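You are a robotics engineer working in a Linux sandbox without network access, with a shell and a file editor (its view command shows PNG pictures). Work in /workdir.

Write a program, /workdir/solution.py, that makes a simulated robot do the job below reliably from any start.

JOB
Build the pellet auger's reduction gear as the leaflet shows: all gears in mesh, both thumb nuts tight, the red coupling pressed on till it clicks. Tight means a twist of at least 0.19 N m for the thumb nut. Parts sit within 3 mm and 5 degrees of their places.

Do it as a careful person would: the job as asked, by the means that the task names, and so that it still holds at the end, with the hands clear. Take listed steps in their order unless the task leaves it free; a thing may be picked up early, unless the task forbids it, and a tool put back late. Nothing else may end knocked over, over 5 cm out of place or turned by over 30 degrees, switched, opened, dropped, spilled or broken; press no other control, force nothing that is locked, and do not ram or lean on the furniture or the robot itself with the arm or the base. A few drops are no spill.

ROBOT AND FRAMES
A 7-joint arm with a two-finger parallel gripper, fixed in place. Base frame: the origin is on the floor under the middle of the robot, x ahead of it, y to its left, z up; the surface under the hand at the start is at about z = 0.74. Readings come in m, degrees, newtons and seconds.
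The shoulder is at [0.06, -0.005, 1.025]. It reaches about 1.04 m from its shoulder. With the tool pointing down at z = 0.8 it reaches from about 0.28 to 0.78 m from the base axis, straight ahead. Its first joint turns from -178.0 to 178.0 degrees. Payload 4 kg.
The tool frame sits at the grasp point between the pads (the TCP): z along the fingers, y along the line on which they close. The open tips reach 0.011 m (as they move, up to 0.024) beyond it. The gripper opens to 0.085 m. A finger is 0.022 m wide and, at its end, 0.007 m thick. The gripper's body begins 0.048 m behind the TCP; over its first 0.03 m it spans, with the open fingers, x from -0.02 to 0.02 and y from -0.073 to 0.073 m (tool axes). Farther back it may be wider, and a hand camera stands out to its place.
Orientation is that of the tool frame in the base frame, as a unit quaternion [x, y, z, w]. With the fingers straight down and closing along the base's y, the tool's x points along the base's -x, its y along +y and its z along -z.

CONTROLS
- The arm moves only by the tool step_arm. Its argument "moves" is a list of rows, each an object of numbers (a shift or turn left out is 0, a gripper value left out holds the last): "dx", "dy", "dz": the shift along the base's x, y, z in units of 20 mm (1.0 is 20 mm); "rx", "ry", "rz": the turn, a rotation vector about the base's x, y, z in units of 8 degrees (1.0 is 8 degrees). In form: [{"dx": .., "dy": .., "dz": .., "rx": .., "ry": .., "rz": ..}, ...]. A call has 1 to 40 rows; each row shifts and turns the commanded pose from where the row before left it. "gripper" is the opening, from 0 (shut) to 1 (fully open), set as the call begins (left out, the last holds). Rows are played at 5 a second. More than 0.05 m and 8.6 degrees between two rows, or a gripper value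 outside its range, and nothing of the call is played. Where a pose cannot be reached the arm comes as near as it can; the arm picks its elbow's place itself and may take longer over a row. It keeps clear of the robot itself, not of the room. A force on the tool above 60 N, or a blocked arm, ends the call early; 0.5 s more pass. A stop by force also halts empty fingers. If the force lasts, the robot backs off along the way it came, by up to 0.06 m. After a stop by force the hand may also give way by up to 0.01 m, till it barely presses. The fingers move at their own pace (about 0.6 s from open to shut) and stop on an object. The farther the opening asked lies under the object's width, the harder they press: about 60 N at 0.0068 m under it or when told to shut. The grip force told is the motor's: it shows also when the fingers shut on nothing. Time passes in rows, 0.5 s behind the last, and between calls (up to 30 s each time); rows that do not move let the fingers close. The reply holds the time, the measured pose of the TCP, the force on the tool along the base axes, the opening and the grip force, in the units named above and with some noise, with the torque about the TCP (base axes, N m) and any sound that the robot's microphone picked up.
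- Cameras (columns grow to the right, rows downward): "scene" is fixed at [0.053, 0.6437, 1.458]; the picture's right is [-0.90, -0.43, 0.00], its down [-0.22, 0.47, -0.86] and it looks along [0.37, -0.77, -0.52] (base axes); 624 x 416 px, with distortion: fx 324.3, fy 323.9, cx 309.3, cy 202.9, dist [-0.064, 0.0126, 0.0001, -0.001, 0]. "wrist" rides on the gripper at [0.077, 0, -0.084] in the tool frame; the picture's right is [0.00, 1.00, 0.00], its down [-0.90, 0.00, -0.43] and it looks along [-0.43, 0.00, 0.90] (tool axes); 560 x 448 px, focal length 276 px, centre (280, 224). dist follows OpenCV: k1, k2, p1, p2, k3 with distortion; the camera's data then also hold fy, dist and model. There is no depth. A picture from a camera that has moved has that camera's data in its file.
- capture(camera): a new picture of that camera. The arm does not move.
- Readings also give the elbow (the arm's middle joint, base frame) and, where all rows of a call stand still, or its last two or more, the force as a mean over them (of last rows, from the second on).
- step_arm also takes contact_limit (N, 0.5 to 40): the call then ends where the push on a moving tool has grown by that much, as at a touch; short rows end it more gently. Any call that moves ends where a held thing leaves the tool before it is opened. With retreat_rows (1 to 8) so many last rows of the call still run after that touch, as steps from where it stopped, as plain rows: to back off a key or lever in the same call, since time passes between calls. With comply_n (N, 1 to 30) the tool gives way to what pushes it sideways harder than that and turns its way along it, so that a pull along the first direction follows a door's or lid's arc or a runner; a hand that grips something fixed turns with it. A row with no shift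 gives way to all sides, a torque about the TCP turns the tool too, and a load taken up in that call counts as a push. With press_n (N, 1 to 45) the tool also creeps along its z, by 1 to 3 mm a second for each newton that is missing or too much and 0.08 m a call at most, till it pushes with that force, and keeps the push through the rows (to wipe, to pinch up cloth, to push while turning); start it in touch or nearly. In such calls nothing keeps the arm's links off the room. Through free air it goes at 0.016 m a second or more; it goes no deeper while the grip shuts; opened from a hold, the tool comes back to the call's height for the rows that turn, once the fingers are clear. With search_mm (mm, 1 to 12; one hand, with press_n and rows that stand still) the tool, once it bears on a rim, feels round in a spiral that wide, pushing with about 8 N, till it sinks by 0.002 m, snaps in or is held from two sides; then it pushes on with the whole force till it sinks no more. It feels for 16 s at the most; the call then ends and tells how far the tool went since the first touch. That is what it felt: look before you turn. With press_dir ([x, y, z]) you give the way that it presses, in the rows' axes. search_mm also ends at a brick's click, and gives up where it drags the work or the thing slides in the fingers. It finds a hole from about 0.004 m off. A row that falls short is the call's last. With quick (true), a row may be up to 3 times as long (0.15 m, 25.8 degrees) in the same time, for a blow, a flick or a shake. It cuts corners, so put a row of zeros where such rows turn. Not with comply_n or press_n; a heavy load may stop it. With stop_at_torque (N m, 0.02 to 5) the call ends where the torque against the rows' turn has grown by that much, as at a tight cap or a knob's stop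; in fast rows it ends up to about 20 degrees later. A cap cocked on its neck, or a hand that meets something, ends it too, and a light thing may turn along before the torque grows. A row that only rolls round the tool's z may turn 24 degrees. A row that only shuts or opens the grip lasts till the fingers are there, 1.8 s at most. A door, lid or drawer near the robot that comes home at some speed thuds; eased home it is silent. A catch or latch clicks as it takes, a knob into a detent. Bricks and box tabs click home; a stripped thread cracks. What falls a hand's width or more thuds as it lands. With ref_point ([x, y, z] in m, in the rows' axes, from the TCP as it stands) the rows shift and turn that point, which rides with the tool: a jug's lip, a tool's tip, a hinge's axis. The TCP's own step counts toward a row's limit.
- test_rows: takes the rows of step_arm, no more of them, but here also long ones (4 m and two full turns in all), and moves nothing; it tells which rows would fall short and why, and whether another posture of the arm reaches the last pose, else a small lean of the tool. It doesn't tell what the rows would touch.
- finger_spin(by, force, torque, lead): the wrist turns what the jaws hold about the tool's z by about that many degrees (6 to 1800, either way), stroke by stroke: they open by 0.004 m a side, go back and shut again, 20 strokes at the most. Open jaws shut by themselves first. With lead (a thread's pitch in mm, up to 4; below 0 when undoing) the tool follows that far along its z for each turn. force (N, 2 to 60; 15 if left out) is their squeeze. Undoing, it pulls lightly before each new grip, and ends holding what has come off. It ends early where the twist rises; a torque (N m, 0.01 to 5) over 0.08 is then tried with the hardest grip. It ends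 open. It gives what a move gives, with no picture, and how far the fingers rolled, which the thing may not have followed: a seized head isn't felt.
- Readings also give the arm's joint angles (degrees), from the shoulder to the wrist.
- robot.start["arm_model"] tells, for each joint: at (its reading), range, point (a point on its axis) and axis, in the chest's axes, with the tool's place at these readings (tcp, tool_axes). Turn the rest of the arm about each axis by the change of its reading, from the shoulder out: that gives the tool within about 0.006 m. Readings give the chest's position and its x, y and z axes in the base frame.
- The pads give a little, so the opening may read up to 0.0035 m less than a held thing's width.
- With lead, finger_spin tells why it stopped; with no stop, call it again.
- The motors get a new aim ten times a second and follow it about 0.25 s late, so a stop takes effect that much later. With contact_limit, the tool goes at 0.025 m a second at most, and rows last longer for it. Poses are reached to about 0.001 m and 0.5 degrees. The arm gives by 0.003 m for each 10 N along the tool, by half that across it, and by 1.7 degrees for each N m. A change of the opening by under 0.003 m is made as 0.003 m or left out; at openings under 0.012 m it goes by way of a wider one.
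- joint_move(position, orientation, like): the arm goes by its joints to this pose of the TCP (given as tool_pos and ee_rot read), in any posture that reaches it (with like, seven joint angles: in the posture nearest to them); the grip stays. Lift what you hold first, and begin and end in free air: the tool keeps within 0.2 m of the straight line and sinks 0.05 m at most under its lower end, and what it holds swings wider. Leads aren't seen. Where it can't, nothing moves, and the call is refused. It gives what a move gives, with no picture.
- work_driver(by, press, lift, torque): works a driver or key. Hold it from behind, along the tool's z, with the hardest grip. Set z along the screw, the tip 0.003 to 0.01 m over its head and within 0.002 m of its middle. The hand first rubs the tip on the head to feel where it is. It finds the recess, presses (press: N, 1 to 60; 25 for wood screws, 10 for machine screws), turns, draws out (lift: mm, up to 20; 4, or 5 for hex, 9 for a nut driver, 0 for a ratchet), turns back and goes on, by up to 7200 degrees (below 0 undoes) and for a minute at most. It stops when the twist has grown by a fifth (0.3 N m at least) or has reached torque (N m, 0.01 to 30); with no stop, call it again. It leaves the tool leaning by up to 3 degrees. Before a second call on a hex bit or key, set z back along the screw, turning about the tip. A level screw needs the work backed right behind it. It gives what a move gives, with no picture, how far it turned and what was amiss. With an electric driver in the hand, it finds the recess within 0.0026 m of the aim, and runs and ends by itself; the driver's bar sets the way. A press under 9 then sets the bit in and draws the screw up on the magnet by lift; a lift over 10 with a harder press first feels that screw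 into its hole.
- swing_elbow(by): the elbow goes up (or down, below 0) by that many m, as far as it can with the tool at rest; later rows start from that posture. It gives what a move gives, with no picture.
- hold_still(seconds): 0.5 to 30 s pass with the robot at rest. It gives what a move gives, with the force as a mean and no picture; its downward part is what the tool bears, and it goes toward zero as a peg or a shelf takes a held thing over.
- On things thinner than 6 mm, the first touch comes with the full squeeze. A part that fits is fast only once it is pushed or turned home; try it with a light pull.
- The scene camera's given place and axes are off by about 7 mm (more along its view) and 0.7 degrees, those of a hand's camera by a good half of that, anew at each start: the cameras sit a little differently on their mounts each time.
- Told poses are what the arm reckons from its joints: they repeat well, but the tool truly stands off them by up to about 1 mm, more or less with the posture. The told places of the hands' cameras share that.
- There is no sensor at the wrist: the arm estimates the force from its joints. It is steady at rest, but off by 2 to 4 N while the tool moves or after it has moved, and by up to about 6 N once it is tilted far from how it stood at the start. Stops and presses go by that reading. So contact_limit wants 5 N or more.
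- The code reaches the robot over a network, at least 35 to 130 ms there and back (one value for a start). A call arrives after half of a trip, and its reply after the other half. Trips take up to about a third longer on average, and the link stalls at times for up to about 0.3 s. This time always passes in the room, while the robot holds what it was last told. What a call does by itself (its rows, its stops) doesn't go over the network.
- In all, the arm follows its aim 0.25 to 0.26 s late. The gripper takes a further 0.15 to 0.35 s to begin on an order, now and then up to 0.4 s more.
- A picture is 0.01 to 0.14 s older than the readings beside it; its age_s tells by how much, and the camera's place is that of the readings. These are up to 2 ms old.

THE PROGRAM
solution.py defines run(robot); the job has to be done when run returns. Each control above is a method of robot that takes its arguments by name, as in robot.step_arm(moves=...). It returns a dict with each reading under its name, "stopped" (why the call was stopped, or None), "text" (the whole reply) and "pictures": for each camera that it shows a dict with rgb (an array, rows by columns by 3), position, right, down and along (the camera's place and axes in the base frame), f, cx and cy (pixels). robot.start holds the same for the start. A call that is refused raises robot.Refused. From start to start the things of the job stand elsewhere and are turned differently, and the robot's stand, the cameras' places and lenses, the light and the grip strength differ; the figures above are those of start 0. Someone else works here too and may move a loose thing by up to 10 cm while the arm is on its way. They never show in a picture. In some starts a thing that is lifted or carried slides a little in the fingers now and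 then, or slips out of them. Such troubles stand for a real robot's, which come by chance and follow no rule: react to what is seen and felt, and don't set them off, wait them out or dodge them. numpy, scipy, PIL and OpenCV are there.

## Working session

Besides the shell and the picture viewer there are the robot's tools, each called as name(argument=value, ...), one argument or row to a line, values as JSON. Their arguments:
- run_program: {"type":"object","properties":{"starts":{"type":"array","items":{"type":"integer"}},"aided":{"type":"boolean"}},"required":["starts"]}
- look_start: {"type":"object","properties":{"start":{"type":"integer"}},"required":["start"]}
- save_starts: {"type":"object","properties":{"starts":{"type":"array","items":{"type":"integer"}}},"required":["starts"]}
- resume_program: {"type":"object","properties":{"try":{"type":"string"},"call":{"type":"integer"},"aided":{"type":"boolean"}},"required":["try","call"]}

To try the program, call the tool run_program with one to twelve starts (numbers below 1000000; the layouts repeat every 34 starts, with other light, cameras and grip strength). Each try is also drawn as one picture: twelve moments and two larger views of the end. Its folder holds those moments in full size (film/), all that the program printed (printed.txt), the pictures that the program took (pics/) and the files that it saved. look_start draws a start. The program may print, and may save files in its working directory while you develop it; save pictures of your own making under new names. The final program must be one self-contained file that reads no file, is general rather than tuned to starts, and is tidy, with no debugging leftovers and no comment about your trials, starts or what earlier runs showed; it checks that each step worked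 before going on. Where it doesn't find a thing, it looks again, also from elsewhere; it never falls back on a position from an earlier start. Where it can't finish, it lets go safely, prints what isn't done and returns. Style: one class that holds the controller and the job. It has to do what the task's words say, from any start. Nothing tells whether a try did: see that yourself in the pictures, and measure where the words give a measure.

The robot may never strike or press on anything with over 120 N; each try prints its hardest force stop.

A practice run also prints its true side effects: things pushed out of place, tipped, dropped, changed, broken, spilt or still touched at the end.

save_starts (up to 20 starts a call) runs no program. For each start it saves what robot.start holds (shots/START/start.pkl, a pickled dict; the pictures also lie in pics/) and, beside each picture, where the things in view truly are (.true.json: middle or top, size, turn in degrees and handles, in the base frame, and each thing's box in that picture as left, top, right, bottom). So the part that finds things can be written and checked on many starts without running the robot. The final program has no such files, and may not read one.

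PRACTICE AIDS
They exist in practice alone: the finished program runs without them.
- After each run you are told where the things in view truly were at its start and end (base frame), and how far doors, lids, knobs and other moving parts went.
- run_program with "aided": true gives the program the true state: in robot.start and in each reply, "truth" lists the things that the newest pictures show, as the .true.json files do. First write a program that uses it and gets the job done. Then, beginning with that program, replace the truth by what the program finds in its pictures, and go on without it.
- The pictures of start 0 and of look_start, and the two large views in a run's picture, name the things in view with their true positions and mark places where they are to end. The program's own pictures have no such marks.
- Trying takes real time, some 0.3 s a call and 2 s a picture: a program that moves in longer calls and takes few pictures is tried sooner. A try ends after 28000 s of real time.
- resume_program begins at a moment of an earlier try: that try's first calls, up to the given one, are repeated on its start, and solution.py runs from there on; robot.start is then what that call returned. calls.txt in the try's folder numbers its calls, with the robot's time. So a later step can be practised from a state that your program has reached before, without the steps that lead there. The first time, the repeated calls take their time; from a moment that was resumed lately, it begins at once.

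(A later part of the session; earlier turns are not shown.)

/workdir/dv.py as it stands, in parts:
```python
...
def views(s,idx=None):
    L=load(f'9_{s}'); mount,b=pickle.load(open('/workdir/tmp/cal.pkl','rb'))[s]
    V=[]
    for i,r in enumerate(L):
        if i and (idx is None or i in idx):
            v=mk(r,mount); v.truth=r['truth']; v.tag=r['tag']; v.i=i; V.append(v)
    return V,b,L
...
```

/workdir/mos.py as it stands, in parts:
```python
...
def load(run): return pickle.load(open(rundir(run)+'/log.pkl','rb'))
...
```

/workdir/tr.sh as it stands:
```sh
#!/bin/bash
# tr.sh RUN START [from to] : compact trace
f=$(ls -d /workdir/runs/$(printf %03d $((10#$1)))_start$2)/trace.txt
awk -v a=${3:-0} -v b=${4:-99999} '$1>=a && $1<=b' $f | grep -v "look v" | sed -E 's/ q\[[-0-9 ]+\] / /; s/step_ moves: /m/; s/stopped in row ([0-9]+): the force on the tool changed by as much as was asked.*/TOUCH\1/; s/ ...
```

```bash
cd /workdir && cat > tmp/track.py <<'E'
import sys,pickle,numpy as np
run,s,name=sys.argv[1:4]; t0=float(sys.argv[4]) if len(sys.argv)>4 else 0; t1=float(sys.argv[5]) if len(sys.argv)>5 else 9e9
f=open(f'/workdir/runs/{int(run):03d}_start{s}/views.pkl','rb'); last=None
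while 1:
    try: d=pickle.load(f)
    except Exception: break
    if not t0<=d['t']<=t1: continue
    x=[(t['name'].split()[-1],t['centre'],t['tilt']) for t in d['truth'] or [] if any(n in t['name'] for n in name.split(','))]
    if x!=last and x: print(d['n'],round(d['t']),x)
    last=x
E
python3 tmp/track.py 29 78 'axle pin,double' 480 900
```

```text
101 485 [('pin', [0.481, 0.56, 0.744], 90), ('gear', [0.536, 0.301, 0.769], 0), ('pin', [0.536, 0.301, 0.775], 2), ('gear', [0.6, -0.063, 0.753], 0)]
102 490 [('gear', [0.536, 0.301, 0.769], 0), ('pin', [0.536, 0.301, 0.775], 2), ('gear', [0.6, -0.063, 0.753], 0)]
105 501 [('gear', [0.536, 0.301, 0.769], 0), ('pin', [0.536, 0.301, 0.775], 2), ('gear', [0.6, -0.064, 0.754], 0)]
106 504 [('gear', [0.536, 0.301, 0.769], 0), ('pin', [0.536, 0.301, 0.775], 2), ('gear', [0.6, -0.064, 0.798], 0)]
107 508 [('pin', [0.481, 0.56, 0.744], 90), ('gear', [0.536, 0.301, 0.769], 0), ('pin', [0.536, 0.301, 0.775], 2), ('gear', [0.507, 0.326, 0.838], 1)]
108 510 [('pin', [0.481, 0.56, 0.744], 90), ('gear', [0.536, 0.301, 0.769], 0), ('pin', [0.536, 0.301, 0.775], 2), ('gear', [0.508, 0.327, 0.824], 1)]
109 522 [('gear', [0.535, 0.301, 0.769], 0), ('pin', [0.535, 0.3, 0.775], 0), ('gear', [0.508, 0.327, 0.782], 0)]
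122 568 [('pin', [0.481, 0.56, 0.744], 90), ('gear', [0.535, 0.301, 0.769], 0), ('pin', [0.535, 0.3, 0.775], 0), ('gear', [0.508, 0.327, 0.782], 0)]
124 578 [('gear', [0.535, 0.301, 0.769], 0), ('pin', [0.535, 0.3, 0.775], 0), ('gear', [0.508, 0.327, 0.782], 0)]
125 580 [('pin', [0.481, 0.56, 0.744], 90), ('gear', [0.535, 0.301, 0.769], 0), ('pin', [0.535, 0.3, 0.775], 0), ('gear', [0.508, 0.327, 0.782], 0)]
128 610 [('pin', [0.481, 0.56, 0.744], 90), ('gear', [0.535, 0.301, 0.769], 0), ('pin', [0.535, 0.3, 0.774], 0), ('gear', [0.508, 0.327, 0.782], 0)]
129 616 [('gear', [0.535, 0.301, 0.769], 0), ('pin', [0.535, 0.3, 0.774], 0), ('gear', [0.508, 0.327, 0.782], 0)]
134 637 [('pin', [0.481, 0.56, 0.744], 90), ('gear', [0.535, 0.301, 0.769], 0), ('pin', [0.535, 0.3, 0.774], 0), ('gear', [0.508, 0.327, 0.782], 0)]
137 655 [('gear', [0.535, 0.301, 0.769], 0), ('pin', [0.535, 0.3, 0.774], 0), ('gear', [0.508, 0.327, 0.782], 0)]
139 661 [('pin', [0.481, 0.56, 0.744], 90), ('gear', [0.535, 0.301, 0.769], 0), ('pin', [0.535, 0.3, 0.774], 0), ('gear', [0.508, 0.327, 0.782], 0)]
140 663 [('gear', [0.535, 0.301, 0.769], 0), ('pin', [0.535, 0.3, 0.774], 0), ('gear', [0.508, 0.327, 0.782], 0)]
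141 667 [('pin', [0.481, 0.56, 0.744], 90), ('gear', [0.535, 0.301, 0.769], 0), ('pin', [0.535, 0.3, 0.774], 0), ('gear', [0.508, 0.327, 0.782], 0)]
142 672 [('gear', [0.535, 0.301, 0.769], 0), ('pin', [0.535, 0.3, 0.774], 0), ('gear', [0.508, 0.327, 0.782], 0)]
143 676 [('pin', [0.481, 0.56, 0.744], 90), ('gear', [0.535, 0.301, 0.769], 0), ('pin', [0.535, 0.3, 0.774], 0), ('gear', [0.508, 0.327, 0.782], 0)]
145 680 [('gear', [0.535, 0.301, 0.769], 0), ('pin', [0.535, 0.3, 0.774], 0), ('gear', [0.508, 0.327, 0.782], 0)]
146 688 [('pin', [0.481, 0.56, 0.744], 90), ('gear', [0.536, 0.299, 0.77], 3), ('pin', [0.536, 0.299, 0.775], 3), ('gear', [0.504, 0.326, 0.78], 28)]
147 691 [('gear', [0.536, 0.299, 0.77], 3), ('pin', [0.536, 0.299, 0.775], 3), ('gear', [0.504, 0.326, 0.78], 28)]
153 712 [('pin', [0.481, 0.56, 0.744], 90), ('gear', [0.536, 0.299, 0.77], 3), ('pin', [0.536, 0.299, 0.775], 3), ('gear', [0.504, 0.326, 0.78], 28)]
154 714 [('gear', [0.536, 0.299, 0.77], 3), ('pin', [0.536, 0.299, 0.775], 3), ('gear', [0.504, 0.326, 0.78], 28)]
155 764 [('gear', [0.535, 0.3, 0.769], 0), ('pin', [0.535, 0.3, 0.774], 0), ('gear', [0.502, 0.327, 0.781], 15)]
157 771 [('pin', [0.481, 0.56, 0.744], 90), ('gear', [0.535, 0.3, 0.769], 0), ('pin', [0.535, 0.3, 0.774], 0), ('gear', [0.502, 0.327, 0.781], 15)]
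158 799 [('gear', [0.535, 0.3, 0.769], 0), ('pin', [0.535, 0.3, 0.774], 0), ('gear', [0.502, 0.327, 0.781], 15)]
160 806 [('pin', [0.481, 0.56, 0.744], 90), ('gear', [0.535, 0.3, 0.769], 0), ('pin', [0.535, 0.3, 0.774], 0), ('gear', [0.502, 0.327, 0.781], 15)]
161 835 [('gear', [0.535, 0.3, 0.769], 0), ('pin', [0.535, 0.3, 0.774], 0), ('gear', [0.502, 0.327, 0.781], 15)]
163 841 [('pin', [0.481, 0.56, 0.744], 90), ('gear', [0.535, 0.3, 0.769], 0), ('pin', [0.535, 0.3, 0.774], 0), ('gear', [0.502, 0.327, 0.781], 15)]
164 869 [('gear', [0.535, 0.3, 0.769], 0), ('pin', [0.535, 0.3, 0.774], 0), ('gear', [0.502, 0.327, 0.781], 15)]
166 876 [('pin', [0.481, 0.56, 0.744], 90), ('gear', [0.535, 0.3, 0.769], 0), ('pin', [0.535, 0.3, 0.774], 0), ('gear', [0.502, 0.327, 0.781], 15)]
169 886 [('gear', [0.535, 0.3, 0.769], 0), ('pin', [0.535, 0.3, 0.774], 0), ('gear', [0.502, 0.327, 0.781], 15)]
```

```bash
cd /workdir && python3 tmp/track.py 29 78 'axle pin,short' 160 490; W=210 ./tr.sh 29 78 185 203;  W=210 ./tr.sh 29 78 314 380
```

```text
39 163 [('pin', [0.536, 0.299, 0.808], 1), ('spacer', [0.56, 0.1, 0.758], 0)]
40 165 [('pin', [0.536, 0.299, 0.792], 1), ('spacer', [0.56, 0.1, 0.758], 0)]
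41 172 [('pin', [0.535, 0.3, 0.774], 0), ('spacer', [0.56, 0.1, 0.758], 0)]
42 176 [('pin', [0.354, 0.498, 0.78], 0), ('spacer', [0.248, 0.505, 0.758], 0), ('pin', [0.535, 0.3, 0.774], 0), ('spacer', [0.56, 0.1, 0.758], 0)]
45 187 [('pin', [0.355, 0.498, 0.78], 0), ('spacer', [0.248, 0.505, 0.758], 0), ('pin', [0.535, 0.3, 0.774], 0), ('spacer', [0.56, 0.1, 0.758], 0)]
46 190 [('pin', [0.354, 0.497, 0.826], 0), ('spacer', [0.248, 0.505, 0.758], 0), ('pin', [0.535, 0.3, 0.774], 0), ('spacer', [0.56, 0.1, 0.758], 0)]
47 194 [('pin', [0.509, 0.326, 0.806], 1), ('pin', [0.535, 0.3, 0.774], 0), ('spacer', [0.56, 0.1, 0.758], 0)]
48 195 [('pin', [0.51, 0.326, 0.806], 0), ('pin', [0.535, 0.3, 0.774], 0), ('spacer', [0.56, 0.1, 0.758], 0)]
49 203 [('pin', [0.514, 0.33, 0.785], 0), ('pin', [0.535, 0.3, 0.774], 0), ('spacer', [0.56, 0.1, 0.758], 0)]
57 252 [('pin', [0.535, 0.3, 0.774], 0), ('spacer', [0.56, 0.1, 0.758], 0)]
62 270 [('pin', [0.514, 0.33, 0.785], 0), ('pin', [0.535, 0.3, 0.774], 0), ('spacer', [0.56, 0.1, 0.758], 0)]
65 320 [('pin', [0.535, 0.3, 0.774], 0), ('spacer', [0.56, 0.1, 0.758], 0)]
67 329 [('pin', [0.535, 0.3, 0.774], 0), ('spacer', [0.56, 0.099, 0.758], 0)]
68 332 [('pin', [0.514, 0.33, 0.785], 0), ('pin', [0.535, 0.3, 0.774], 0), ('spacer', [0.56, 0.1, 0.804], 0)]
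69 335 [('pin', [0.514, 0.33, 0.785], 0), ('pin', [0.535, 0.3, 0.774], 0), ('spacer', [0.508, 0.327, 0.831], 0)]
70 337 [('pin', [0.515, 0.33, 0.784], 2), ('pin', [0.535, 0.3, 0.774], 0), ('spacer', [0.509, 0.327, 0.819], 1)]
71 361 [('pin', [0.481, 0.56, 0.744], 90), ('pin', [0.535, 0.3, 0.774], 0), ('spacer', [0.508, 0.327, 0.833], 12)]
72 362 [('pin', [0.535, 0.3, 0.774], 0), ('spacer', [0.508, 0.326, 0.816], 12)]
73 374 [('pin', [0.535, 0.3, 0.774], 0), ('spacer', [0.51, 0.326, 0.763], 0)]
75 379 [('pin', [0.481, 0.56, 0.744], 90), ('spacer', [0.248, 0.505, 0.758], 0), ('pin', [0.535, 0.3, 0.774], 0), ('spacer', [0.51, 0.326, 0.763], 0)]
76 382 [('pin', [0.535, 0.3, 0.774], 0), ('spacer', [0.51, 0.326, 0.763], 0)]
79 390 [('spacer', [0.248, 0.505, 0.758], 0), ('pin', [0.535, 0.3, 0.774], 0), ('spacer', [0.51, 0.326, 0.763], 0)]
81 399 [('pin', [0.535, 0.3, 0.774], 0), ('spacer', [0.51, 0.326, 0.763], 0)]
82 402 [('spacer', [0.248, 0.505, 0.758], 0), ('pin', [0.535, 0.3, 0.774], 0), ('spacer', [0.51, 0.326, 0.763], 0)]
83 406 [('pin', [0.535, 0.3, 0.774], 0), ('spacer', [0.51, 0.326, 0.763], 0)]
86 420 [('pin', [0.481, 0.56, 0.744], 90), ('pin', [0.535, 0.3, 0.774], 0), ('spacer', [0.51, 0.326, 0.763], 0)]
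87 423 [('pin', [0.481, 0.56, 0.744], 90), ('spacer', [0.248, 0.505, 0.758], 0), ('pin', [0.535, 0.3, 0.774], 0), ('spacer', [0.51, 0.326, 0.763], 0)]
88 426 [('pin', [0.481, 0.56, 0.744], 90), ('pin', [0.535, 0.3, 0.774], 0), ('spacer', [0.51, 0.326, 0.763], 0)]
91 440 [('pin', [0.535, 0.3, 0.774], 0), ('spacer', [0.51, 0.326, 0.763], 0)]
94 456 [('spacer', [0.248, 0.505, 0.758], 0), ('pin', [0.535, 0.3, 0.774], 0), ('spacer', [0.51, 0.326, 0.763], 0)]
97 467 [('spacer', [0.248, 0.505, 0.759], 0), ('pin', [0.535, 0.3, 0.774], 0), ('spacer', [0.51, 0.326, 0.763], 0)]
98 470 [('spacer', [0.248, 0.504, 0.804], 0), ('pin', [0.535, 0.3, 0.774], 0), ('spacer', [0.51, 0.326, 0.763], 0)]
99 474 [('spacer', [0.536, 0.3, 0.832], 0), ('pin', [0.535, 0.3, 0.774], 0), ('spacer', [0.51, 0.326, 0.763], 0)]
100 476 [('spacer', [0.536, 0.3, 0.817], 0), ('pin', [0.535, 0.3, 0.774], 0), ('spacer', [0.51, 0.326, 0.763], 0)]
101 485 [('pin', [0.481, 0.56, 0.744], 90), ('spacer', [0.536, 0.301, 0.789], 0), ('pin', [0.536, 0.301, 0.775], 2), ('spacer', [0.51, 0.326, 0.763], 0)]
102 490 [('pin', [0.536, 0.301, 0.775], 2), ('spacer', [0.51, 0.326, 0.763], 0)]
 185.0   .102 m10, cl: 8 p[.3544 .4969 .7944] e[.2 .4 -.6] .2 F[1. .9 1.6] w.018 
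 186.0   .103 m2 p[.3543 .497 .7949] e[.1 .5 -.1] .3 F[1. .9 1.5] w.018 
 187.2   .104 m1, g: .0 p[.3543 .497 .7949] F[1. .8 1.6] w.0075 
 189.0   .106 m5 p[.3538 .4968 .8155] e[-.4 .1 .6] .0 L32.6 F[.1 1.4 -1.4] w.0075 
 190.2   .107 m3 p[.3536 .4969 .8402] e[-.5 .1 .1] .3 L57.3 F[1. .4 -.8] w.0075 
 190.2   fit_held v46 -> <held pin [-.5 0. 42.9] a-.0 m.61>
 190.2  line_up 
 194.0   .109 m15 p[.508 .3257 .8203] e[-.1 -.7 -.6] .3 L37.4 F[.8 .5 .5] w.0075 
 194.0   fit_held v47 -> <held pin [-.5 0. 56.9] a-.0 m.41>
 194.0   check_base [v47] -> True <base [.5218 .3123 .74] t0 y135.5 m.56>
 195.4   .111 m3 p[.509 .3259 .8205] e[.5 -.1 .6] .5 L23.6 F[1.2 2. .8] w.0075 
 195.4   fit_held v48 -> <held pin [-6.5 0. 56.9] a-.0 m.49>
 195.4   check_base [v48] -> True <base [.5219 .3126 .74] t0 y135.5 m.57>
 196.8   .113 m3 p[.5138 .3295 .8153] e[0. .1 -.6] .5 L18.4 F[-.2 .5 1.2] w.0075 
 196.8  lower 
 198.6   .114 m6, cl: 6 p[.5134 .3293 .8012] e[-.4 -.1 -.6] .0 L4.3 F[2. 1.9 1.5] w.0075 
 198.6  lower -> True
 200.0  .115 m1, g: .18 p[.5134 .3292 .8025] F[1.8 2.1 1.3] w.0152 
 200.0  bring_home 4.288
 200.0   seen_height 
 201.8    .116 m6 p[.5139 .3295 .8526] e[.3 .2 .1] .0 F[.3 1.1 .7] w.0152 
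 314.7     .199 m8 p[.4803 .3531 .783] e[-.3 -.3 -.2] .8 F[.5 1.2 1.1] w.0 
 314.7    push -> .7827
 314.7   press_home -> 10.48
 314.7  bring_home -> True
 314.7 attempt <short spacer 19.2 16> 0
 314.7  inspect <short spacer [.561 .0985 .7533] t2 m.56 q1.92>
 317.8   .200 m12, g: 1 p[.5294 .1537 .875] e[.2 .3 .2] .2 F[.4 2.8 -.6] w.0853 
 320.3   .202 m9, g: 1 p[.553 .0358 .8746] e[-.5 -.1 -.2] .5 F[.2 2.2 .2] w.0853 
 320.3   find_parts [short spacer] -> [<short spacer [.5604 .099 .7532] t0 m.58 q1.75>]
 320.3   study <short spacer [.5604 .099 .7532] t0 m.58 q1.75>
 320.3   study -> <short spacer [.5604 .099 .752] t0 m.58 q1.75>
 320.3  inspect -> <short spacer [.5604 .099 .752] t0 m.58 q1.75>
 320.3  plan  -> <plan c.16 skew0 tilt0 held[-0. 0. 25.5] w15 lift.0 q[92. 0. 42. -27.] goal[.5079 .3266 .756] gt0 q[82. 0. 49. -36.]>
 320.3  pick <short spacer [.5604 .099 .752] t0 m.58 q1.75>
 323.6   .204 m8, g: .29 p[.5599 .099 .8074] e[-.5 0. -.1] .3 F[-.7 1.5 1.4] w.0245 
 324.5   .206 m1 p[.5601 .099 .8031] e[.3 -.4 -.4] .4 F[.6 1.6 1.4] w.0245 
 326.4   .207 m6, cl: 8 p[.5595 .0995 .7779] e[-.3 .1 .4] .4 F[.9 -.1 2.1] w.0245 
 327.4   .208 m2 p[.5604 .0992 .7775] e[.6 -.2 0.] .3 F[.6 1.4 2.] w.0245 
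 328.6   .209 m1, g: .0 p[.5603 .0992 .7775] F[.5 1.4 2.] w.0147 
 330.3   .211 m5 p[.5603 .0996 .7976] e[.2 .3 .1] .1 L32.1 F[.4 1.5 -1.4] w.0147 
 331.7   .212 m3 p[.5597 .0996 .8226] e[-.4 .2 .1] .1 L57.1 F[1.1 .1 -1.5] w.0147 
 331.7   fit_held v68 -> <held short spacer [-.7 0. 25.5] a-.0 m.88>
 331.7  line_up 
 335.1   .214 m13 p[.5082 .3267 .8502] e[-.4 .1 -.3] .2 L84.7 F[.6 .2 .2] w.0147 
 335.1   fit_held v69 -> <held short spacer [-.7 0. 25.5] a-.0 m.70>
 335.1   check_base [v69] -> True <base [.5212 .3128 .74] t0 y135.5 m.60>
 336.7   .216 m4 p[.5087 .3267 .8382] e[.6 .4 2.7] .1 L72.7 F[.2 1. 6.1] w.0147 
 336.7   fit_held v70 -> <held short spacer [-.7 0. 25.5] a-.0 m.62>
 336.7   check_base [v70] -> True <base [.5212 .3128 .74] t0 y135.4 m.59>
 338.1   .218 m3 p[.5094 .3272 .838] e[1.2 .9 6.5] .9 L72.5 F[-.4 1.6 14.1] w.0147 
 338.1  lower 
 339.4   .219 m24, cl: 6 p[.5113 .3283 .8368] e[1.9 1.1 56.8] .5 L71.3 F[-.7 .9 1.1] w.0145 TOUCH4
 356.7   .220 m8, press_n: 9, search_mm: 4 p[.5124 .328 .8362] L70.7 F[.6 1.2 8.1] w.0145 the tool went since the first touch: [-.0002, -.0016, -.0003]
 358.0   .221 m23, cl: 6 p[.5145 .3295 .8355] e[2.1 1.5 55.5] .7 L70.0 F[.6 2.3 .7] w.0145 TOUCH4
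 358.0  lower -> False
 359.0  .222 m2 p[.5147 .3296 .8406] e[.2 .1 .1] .1 L75.1 F[-.1 .9 -.9] w.0145 
 359.0  line_up 
 360.6   .223 m5 p[.5082 .3268 .8512] e[-0. .5 .7] .2 L85.7 F[.9 1.1 .4] w.0145 
 360.6   fit_held v71 -> <held short spacer [-.7 0. 24.] a-.0 m.35>
 360.6   check_base [v71] -> True <base [.5209 .313 .74] t0 y135.6 m.60>
 362.2   .225 m4 p[.5077 .3264 .8339] e[-.1 -.1 -.1] .1 L69.9 F[.5 .9 1.] w.0145 
 362.2   fit_held v72 -> <held short spacer [-.7 0. 24.] a-.0 m.38>
 362.2   check_base [v72] -> True <base [.521 .313 .74] t0 y135.4 m.59>
 363.6   .227 m3 p[.508 .3268 .8305] e[-0. .3 .5] .6 L66.5 F[1. 1.3 1.6] w.0145 
 363.6  lower 
 368.6   .228 m21, cl: 6 p[.5077 .3267 .7818] e[-.3 .1 3.6] .0 L17.8 F[.5 .6 2.3] w.0145 TOUCH21
 368.6  lower -> True
 369.8  .229 m1, g: .26 p[.5078 .3267 .7818] F[.6 .6 2.] w.0232 
 369.8  bring_home 17.8
 369.8   seen_height 
 371.8    .230 m7 p[.5083 .3264 .8393] e[.6 -.3 -.1] .0 F[-.1 .3 -.5] w.0232 
 373.6    .231 m1, g: .59 p[.5083 .3263 .8393] F[-.3 .2 -.8] w.0505 
 373.6    check_base [v73] -> True <base [.5211 .3131 .74] t0 y135.3 m.63>
 373.6    find_on_axis [v73] -> <short spacer [.5075 .3263 .7609] t0 m.24 q.66>
 376.4    .233 m9, g: 1 p[.5264 .2656 .882] e[.6 .1 -.5] .4 F[-1. 1.6 1.] w.0853 
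 378.9    .235 m9, g: 1 p[.454 .3618 .8825] e[-.4 -.1 0.] .3 F[1.1 1.3 -.3] w.0853 
 378.9    check_base [v74,v75] -> True <base [.522 .3125 .74] t0 y135.6 m.64>
 378.9    find_on_axis [v74,v75] -> <short spacer [.5085 .3258 .7548] t0 m.32 q.69>
 378.9   seen_height -> 14.81
 378.9  bring_home -> True
 378.9 attempt <wheel -57.5 10.5> 0
 378.9  inspect <wheel [.2719 .3518 .7413] t5 m.72 q2.12>
```

```bash
cd /workdir && W=210 ./tr.sh 29 78 201 204; W=230 ./tr.sh 29 78 1128 2400 | head -120; python3 tmp/track.py 29 78 'nut' | head -40; cat pk.py
```

```text
 201.8    .116 m6 p[.5139 .3295 .8526] e[.3 .2 .1] .0 F[.3 1.1 .7] w.0152 
 203.1    .117 m1, g: .59 p[.5139 .3295 .8526] F[.3 1.4 .8] w.0505 
 203.1    check_base [v49] -> True <base [.5214 .3125 .74] t0 y135.5 m.62>
 203.1    find_on_axis [v49] -> <pin [.5082 .3257 .7475] t0 m.53 q1.52>
 203.1   seen_height -> 7.539
 203.1  bring_home -> True
 203.1 attempt <bearing -57.5 11> 0
 203.1  inspect <bearing [.5826 .3734 .7398] t0 m.66 q2.23>
1128.0     .744 m8 p[.4799 .3526 .8343] e[-.8 -1.5 -.3] 1.4 F[1.8 1.6 1.4] w.0125 
1128.0    push -> .8341
1128.0   press_home -> 61.6
1128.0  bring_home -> True
1128.0 attempt <nut -111 67> 0
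1128.0  inspect <nut [.1342 .4935 .7479] t54 m.59 q1.87>
1131.9   .745 m16, g: 1 p[.1877 .4598 .8684] e[0. .8 .5] .3 F[1.6 -.7 1.1] w.0853 
1134.5   .747 m9, g: 1 p[.0689 .4768 .8682] e[-0. .6 .3] .4 F[1.8 .7 2.] w.0853 
1134.5   find_parts [nut] -> [<nut [.1345 .4934 .7477] t53 m.59 q1.60>]
1134.5   study <nut [.1345 .4934 .7477] t53 m.59 q1.60>
1136.8    .749 m7, g: 1 p[.1207 .4138 .8677] e[.2 .6 -.1] .2 F[.4 1.4 .5] w.0853 
1139.1    .751 m8, g: 1 p[.1371 .5268 .8677] e[.1 -.3 -.1] .2 F[.9 .1 1.] w.0853 
1139.1   study -> <nut [.1343 .4933 .7471] t52 m.57 q1.58>
1139.1  inspect -> <nut [.1343 .4933 .7471] t52 m.57 q1.58>
1139.1  plan  -> None
1139.1  set_aside <nut [.1343 .4933 .7471] t52 m.57 q1.58>
1139.1   plan  -> <plan c1.32 skew40 tilt12 held[11.3 0. 29.6] w25 lift.0 q[110. 15. 19. -36.] goal[.236 .54 .752] gt0 q[50. -32. 87. -45.]>
1139.1   pick <nut [.1343 .4933 .7471] t52 m.57 q1.58>
1143.4    .753 m9, g: .42 p[.1259 .4775 .8035] e[-.3 -.4 -.1] .4 F[.9 1.2 1.5] w.0352 
1144.3    .755 m1 p[.1263 .4778 .7994] e[.3 .2 -.2] .3 F[.9 0. 1.5] w.0352 
1146.1    .756 m6, cl: 8 p[.1264 .4774 .7736] e[.4 -.2 0.] .3 F[1.6 .7 3.3] w.0352 
1147.2    .757 m2 p[.126 .4778 .774] e[-0. .2 .4] .4 F[.9 -.2 2.9] w.0352 
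1148.3    .758 m1, g: .0 p[.126 .4778 .7739] F[1.1 -0. 3.1] w.0255 
1150.1    .760 m5 p[.1262 .4779 .7943] e[.2 .2 .5] .0 L27.5 F[1.6 1. -.5] w.0255 
1151.3    .761 m3 p[.1259 .4776 .8188] e[-.2 -.2 -.1] .0 L52.0 F[2.1 .2 -.5] w.0255 
1151.3    fit_held v199 -> <held nut [11.1 0. 29.9] a40.0 m.77>
1151.3   set_down <nut [.236 .54 .752] t0>
1155.9    .763 m19 p[.2469 .5403 .8068] e[.1 .3 -.2] .4 L36.8 F[-.3 1.2 -1.] w.0255 
1155.9    fit_held v200 -> <held nut [11.1 0. 29.9] a40.0 m.69>
1157.2    .765 m2 p[.2462 .5402 .7896] e[-.6 .2 -.4] .3 L19.5 F[1.2 2.2 .5] w.0255 
1159.0    .766 m8, cl: 5 p[.2465 .5407 .7836] e[-.3 .7 9.6] .1 L13.5 F[1.2 1. .7] w.0255 TOUCH6
1160.5    .767 m1, g: .39 p[.2465 .5407 .7836] F[1.2 1. .3] w.0335 
1161.9    .768 m4 p[.2465 .5407 .8037] e[0. 0. .1] .1 F[-1.1 0. -1.9] w.0335 
1161.9   set_down -> <nut [.2357 .5407 .7535] t0>
1161.9  set_aside -> <nut [.2357 .5407 .7535] t0>
1161.9  inspect <nut [.2357 .5407 .7535] t0>
1166.5   .769 m20, g: 1 p[.2851 .498 .877] e[-0. -.4 .1] .2 F[.8 -.4 1.] w.0853 
1169.1   .771 m9, g: 1 p[.1709 .5346 .8772] e[-0. -.6 .3] .3 F[1.6 .1 1.3] w.0853 
1169.1   find_parts [nut] -> [<nut [.2356 .5413 .7531] t6 m.62 q2.20>]
1169.1   study <nut [.2356 .5413 .7531] t6 m.62 q2.20>
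1171.4    .773 m7, g: 1 p[.2108 .4637 .8769] e[-.2 -.6 .5] .2 F[-.2 1.6 1.] w.0853 
1173.8    .775 m8, g: 1 p[.2461 .5733 .8764] e[-.1 -.4 -0.] .5 F[1.2 -1. 1.3] w.0853 
1173.8   study -> <nut [.2356 .5402 .752] t0 m.60 q2.00>
1173.8  inspect -> <nut [.2356 .5402 .752] t0 m.60 q2.00>
1173.8  plan  -> <plan c.02 skew0 tilt0 held[-0. 0. 31.6] w25 lift.0 q[78. 0. 51. 3.] goal[.5993 .2346 .807] gt0 q[71. -0. 61. 6.]>
1173.8  pick <nut [.2356 .5402 .752] t0 m.60 q2.00>
1177.1   .777 m7, g: .42 p[.2352 .5401 .8133] e[-.4 -.1 -.3] .6 F[1.2 -.5 2.] w.0352 
1178.0   .779 m1 p[.2358 .5394 .8091] e[.6 -0. -.5] .4 F[.1 -.2 2.5] w.0352 
1179.8   .780 m6, cl: 8 p[.235 .539 .7833] e[-.2 -.4 -.3] .5 F[1.7 .4 2.5] w.0352 
1180.8   .781 m2 p[.2352 .5395 .7837] e[-0. .1 .1] .4 F[1.5 .6 1.3] w.0352 
1182.0   .782 m1, g: .0 p[.2351 .5395 .7838] F[1.4 .7 1.4] w.0255 
1183.8   .784 m5 p[.236 .5393 .8038] e[.8 -.2 .1] .0 L32.1 F[.4 .7 -.7] w.0255 
1185.0   .785 m3 p[.2355 .5393 .8293] e[.1 -.1 .6] .0 L57.6 F[.8 1.9 -.2] w.0255 
1185.0   fit_held v207 -> <held nut [-0. 0. 31.7] a-.0 m.84>
1185.0  line_up 
1190.0   .787 m21 p[.5994 .2348 .8729] e[.1 .1 .2] .4 L101.2 F[.9 .4 1.1] w.0255 
1190.0   fit_held v208 -> <held nut [-0. 0. 31.7] a-.0 m.53>
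1190.0   check_base [v208] -> True <base [.5215 .3136 .74] t0 y135.3 m.59>
1191.8   .789 m4 p[.6001 .2353 .8582] e[-.4 -.3 .5] .3 L86.5 F[1.1 .2 1.1] w.0255 
1191.8   fit_held v209 -> <held nut [-0. 0. 33.2] a-.0 m.68>
1191.8   check_base [v209] -> True <base [.522 .3133 .74] t0 y135.3 m.63>
1193.2   .791 m3 p[.6008 .2354 .8552] e[-.1 .2 0.] .5 L82.0 F[1. 1.1 1.6] w.0255 
1193.2  lower 
1194.8   .792 m7, cl: 6 p[.6005 .2358 .85] e[-.4 .5 11.3] .0 L76.8 F[.3 -.4 2.3] w.0255 TOUCH5
1194.8  lower -> True
1196.0  .793 m1, g: .39 p[.6009 .2357 .8502] F[.5 -.2 1.6] w.0345 
1196.0  bring_home 76.81
1196.0   tighten 
1196.8    .794 m1 p[.601 .2357 .8502] e[.4 -.1 .1] .0 F[.6 0. 1.4] w.0345 heard: thud, thud
1197.6    .795 m1, g: .4 p[.6009 .2357 .8502] F[.6 0. 1.4] w.0345 
1198.8    .796 m3 p[.6011 .2351 .8362] e[.6 -.5 -.2] .4 F[1.8 1.1 4.3] w.0345 
1272.7    .797 finge by: 900, force: 15, torque: .28, lead: 1.25 p[.5999 .2366 .8359] F[1.1 -.2 1.7] w.014 fingers rolled: 596.0 | strokes: 7
1273.5    .798 m1 p[.5999 .2366 .8359] e[0. 0. -.5] .0 F[1.1 -.2 1.7] w.014 
1274.9    .799 m1, g: .4 p[.5999 .2366 .8359] F[1.1 -.2 1.7] w.034 
1275.9    .800 m2 p[.6003 .2356 .8357] e[-.2 -0. -.7] .3 F[1. 1. 1.8] w.034 
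1351.7    .801 finge by: 900, force: 15, torque: .28, lead: 1.25 p[.5989 .238 .8355] F[1.7 .4 1.2] w.014 fingers rolled: 760.0 | strokes: 7
1352.5    .802 m1 p[.599 .2379 .8362] e[.1 -.1 -.2] .0 F[.9 .6 1.4] w.014 
1353.7    .803 m1, g: .4 p[.599 .238 .8363] F[.9 .6 1.4] w.034 
1354.7    .804 m2 p[.6005 .236 .8365] e[0. .4 .1] .3 F[.7 1.3 1.6] w.034 
1405.2    .805 finge by: 900, force: 15, torque: .28, lead: 1.25 p[.5992 .2367 .8374] F[.6 -.2 .5] w.014 fingers rolled: 304.0 | strokes: 6 | stopped: it turns too hard, or the strokes slip, at about .24 N m
1406.0    .806 m1 p[.5992 .2367 .8374] e[0. 0. 0.] .0 F[.7 -.3 .5] w.014 
1407.2    .807 m1, g: .4 p[.5992 .2368 .8374] F[.7 -.3 .5] w.034 
1408.2    .808 m2 p[.6004 .2359 .8362] e[-.1 .3 -.2] .3 F[.3 1.4 .4] w.034 
1482.2    .809 finge by: 900, force: 15, torque: .28, lead: 1.25 p[.6006 .2377 .8364] F[.8 1.3 0.] w.014 fingers rolled: 648.0 | strokes: 7
1483.0    .810 m1 p[.6006 .2377 .8364] e[0. 0. 0.] .0 F[.7 1.4 -0.] w.014 
1484.2    .811 m1, g: .4 p[.6006 .2377 .8364] F[.7 1.4 -0.] w.034 
1485.2    .812 m2 p[.5999 .2356 .8365] e[-.6 -0. .1] .3 F[2. .9 1.4] w.034 
1548.2    .813 finge by: 900, force: 15, torque: .28, lead: 1.25 p[.6003 .2367 .8367] F[1.2 .3 -.2] w.014 fingers rolled: 750.0 | strokes: 5
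1549.0    .814 m1 p[.6003 .2367 .8367] e[0. 0. 0.] .0 F[1.2 .4 -.2] w.014 
1550.2    .815 m1, g: .4 p[.6003 .2367 .8367] F[1.2 .4 -.2] w.034 
1551.2    .816 m2 p[.6007 .2356 .8354] e[.2 -0. -1.] .3 F[.2 .9 .8] w.034 
1623.1    .817 finge by: 900, force: 15, torque: .28, lead: 1.25 p[.6001 .2359 .8354] F[.4 1.6 .8] w.014 fingers rolled: 440.0 | strokes: 8
1623.9    .818 m1 p[.6 .2359 .8364] e[-.1 0. 0.] .0 F[.7 .8 -.4] w.014 
1625.1    .819 m1, g: .4 p[.6 .2359 .8365] F[.7 .8 -.4] w.034 
1626.1    .820 m2 p[.6001 .236 .8366] e[-.4 .4 .2] .6 F[1.3 .8 .3] w.034 
1663.6    .821 finge by: 900, force: 15, torque: .28, lead: 1.25 p[.5996 .2367 .8361] F[.8 .1 .5] w.014 fingers rolled: 124.0 | strokes: 5 | stopped: it turns too hard, or the strokes slip, at about .25 N m
1664.4    .822 m1 p[.5996 .2367 .8361] e[0. 0. -.3] .0 F[.8 -.1 .4] w.014 
1665.7    .823 m1, g: .4 p[.5996 .2367 .8361] F[.8 -.1 .4] w.034 
1666.7    .824 m2 p[.6008 .2356 .8363] e[.3 -0. -.1] .2 F[.2 .9 -.1] w.034 
1728.5    .825 finge by: 900, force: 15, torque: .28, lead: 1.25 p[.5995 .2361 .8372] F[.5 .7 1.] w.014 fingers rolled: 401.0 | strokes: 8 | stopped: it turns too hard, or the strokes slip, at about .24 N m
1729.3    .826 m1 p[.5995 .2362 .8372] e[0. .1 0.] .0 F[.5 .7 1.] w.014 
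1730.3    .827 m1, g: .4 p[.5995 .2362 .8372] F[.5 .7 1.] w.034 
1731.3    .828 m2 p[.6005 .2365 .8361] e[0. .9 -.3] .3 F[-.1 1.2 1.6] w.034 
1795.3    .829 finge by: 900, force: 15, torque: .28, lead: 1.25 p[.5991 .2363 .8358] F[.9 1.1 2.6] w.014 fingers rolled: 410.0 | strokes: 6 | stopped: it turns too hard, or the strokes slip, at about .24 N m
1796.1    .830 m1 p[.5991 .2363 .8358] e[0. 0. -.6] .0 F[.9 1.1 2.6] w.014 
1797.3    .831 m1, g: .4 p[.5991 .2363 .8368] F[1.1 .8 1.5] w.034 
1798.3    .832 m2 p[.6006 .2353 .8359] e[.1 -.3 -.5] .2 F[.2 1.7 .3] w.034 
1851.5    .833 finge by: 900, force: 15, torque: .28, lead: 1.25 p[.5987 .2363 .837] F[1.6 .3 1.3] w.014 fingers rolled: 360.0 | strokes: 6 | stopped: it turns too hard, or the strokes slip, at about .23 N m
1852.3    .834 m1 p[.5987 .2363 .837] e[0. 0. 0.] .0 F[1.6 .3 1.3] w.014 
1853.5    .835 m1, g: .4 p[.5987 .2363 .837] F[1.6 .3 1.3] w.034 
1854.5    .836 m2 p[.6005 .2357 .836] e[0. .1 -.4] .2 F[1.6 .2 1.5] w.034 
1926.9    .837 finge by: 900, force: 15, torque: .28, lead: 1.25 p[.6 .2364 .8357] F[.6 .3 -.3] w.014 fingers rolled: 691.0 | strokes: 7
1927.7    .838 m1 p[.6 .2364 .8356] e[0. 0. -.8] .0 F[.3 .3 -.3] w.014 
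1929.1    .839 m1, g: .4 p[.6001 .2364 .8356] F[.3 .2 -.3] w.034 
1930.1    .840 m2 p[.6001 .2356 .8364] e[-.4 -0. 0.] .3 F[1.7 .4 -.7] w.034 
1989.6    .841 finge by: 900, force: 15, torque: .28, lead: 1.25 p[.6013 .2373 .8358] F[.8 0. .7] w.014 fingers rolled: 540.0 | strokes: 6
1990.4    .842 m1 p[.6015 .2374 .8371] e[.2 .1 .7] .1 F[.7 .7 .8] w.014 
1991.6    .843 m1, g: .4 p[.6015 .2374 .8371] F[.7 .6 .7] w.034 
1992.6    .844 m2 p[.5998 .2355 .837] e[-.7 -.1 .6] .4 F[2.2 1.6 1.6] w.034 
2057.9    .845 finge by: 900, force: 15, torque: .28, lead: 1.25 p[.5999 .2364 .8371] F[.4 .2 .1] w.014 fingers rolled: 720.0 | strokes: 5
0 9 [('nut', [0.13, 0.488, 0.751], 50), ('nut', [0.774, -0.06, 0.748], 0)]
3 24 [('nut', [0.13, 0.488, 0.751], 50), ('nut', [0.774, -0.06, 0.748], 0)]
9 44 [('nut', [0.13, 0.488, 0.751], 50)]
12 54 [('nut', [0.13, 0.488, 0.751], 50), ('nut', [0.774, -0.06, 0.748], 0)]
21 80 [('nut', [0.13, 0.488, 0.751], 50)]
24 90 [('nut', [0.13, 0.488, 0.751], 50)]
25 93 [('nut', [0.13, 0.488, 0.751], 50), ('nut', [0.774, -0.06, 0.748], 0)]
29 111 [('nut', [0.13, 0.488, 0.751], 50)]
32 140 [('nut', [0.13, 0.488, 0.751], 50), ('nut', [0.774, -0.06, 0.748], 0)]
47 194 [('nut', [0.13, 0.488, 0.751], 50)]
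57 252 [('nut', [0.13, 0.488, 0.751], 50), ('nut', [0.774, -0.06, 0.748], 0)]
62 270 [('nut', [0.13, 0.488, 0.751], 50)]
65 320 [('nut', [0.13, 0.488, 0.751], 50), ('nut', [0.774, -0.06, 0.748], 0)]
68 332 [('nut', [0.13, 0.488, 0.751], 50)]
72 362 [('nut', [0.13, 0.488, 0.751], 50), ('nut', [0.774, -0.06, 0.748], 0)]
76 382 [('nut', [0.13, 0.488, 0.751], 50), ('nut', [0.774, -0.06, 0.748], 0)]
79 390 [('nut', [0.13, 0.488, 0.751], 50)]
81 399 [('nut', [0.13, 0.488, 0.751], 50), ('nut', [0.774, -0.06, 0.748], 0)]
82 402 [('nut', [0.13, 0.488, 0.751], 50)]
83 406 [('nut', [0.13, 0.488, 0.751], 50), ('nut', [0.774, -0.06, 0.748], 0)]
86 420 [('nut', [0.13, 0.488, 0.751], 50)]
88 426 [('nut', [0.13, 0.488, 0.751], 50)]
91 440 [('nut', [0.13, 0.488, 0.751], 50), ('nut', [0.774, -0.06, 0.748], 0)]
94 456 [('nut', [0.13, 0.488, 0.751], 50)]
102 490 [('nut', [0.13, 0.488, 0.751], 50), ('nut', [0.774, -0.06, 0.748], 0)]
109 522 [('nut', [0.13, 0.488, 0.751], 50)]
110 526 [('nut', [0.13, 0.488, 0.751], 50), ('nut', [0.774, -0.06, 0.748], 0)]
117 554 [('nut', [0.13, 0.488, 0.751], 50)]
120 563 [('nut', [0.13, 0.488, 0.751], 50), ('nut', [0.774, -0.06, 0.748], 0)]
123 573 [('nut', [0.13, 0.488, 0.751], 50)]
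124 578 [('nut', [0.13, 0.488, 0.751], 50), ('nut', [0.774, -0.06, 0.748], 0)]
125 580 [('nut', [0.13, 0.488, 0.751], 50)]
129 616 [('nut', [0.13, 0.488, 0.751], 50), ('nut', [0.774, -0.06, 0.748], 0)]
134 637 [('nut', [0.13, 0.488, 0.751], 50)]
142 672 [('nut', [0.13, 0.488, 0.751], 50), ('nut', [0.774, -0.06, 0.748], 0)]
143 676 [('nut', [0.13, 0.488, 0.751], 50)]
145 680 [('nut', [0.13, 0.488, 0.751], 50)]
147 691 [('nut', [0.13, 0.488, 0.751], 50), ('nut', [0.774, -0.06, 0.748], 0)]
148 694 [('nut', [0.13, 0.488, 0.751], 50)]
149 696 [('nut', [0.13, 0.488, 0.751], 50), ('nut', [0.774, -0.06, 0.748], 0)]
"""pk.py RUN start:t,t start:t : last view before each time, with the known things drawn"""
import sys; from dv import *
run=int(sys.argv[1]); ims=[]; lab=[]
for a in sys.argv[2:]:
    s,ts=a.split(':'); s=int(s); L=[(float(l.split()[0]),int(l.split('look v')[1])) for l in open(f'runs/{run:03d}_start{s}/trace.txt') if 'look v' in l]
    idx=[int(t[1:]) if t[0]=='v' else [n for tt,n in L if tt<=float(t)][-1] for t in ts.split(',')]; V=runviews(run,s,idx)
    for n in idx:
        v=V[n]; st=v.state; its=list(st['loose'])+([carried(v.tool,st['held'])] if st['held'] else [])
        ims.append(draw(v,its,1) if not os.environ.get('RAW') else v.rgb.copy()) if (os:=__import__('os')) else 0; lab.append(f'{s} v{n} t{v.t:.0f}')
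sheet(ims,min(3,len(ims)),labels=lab)
```

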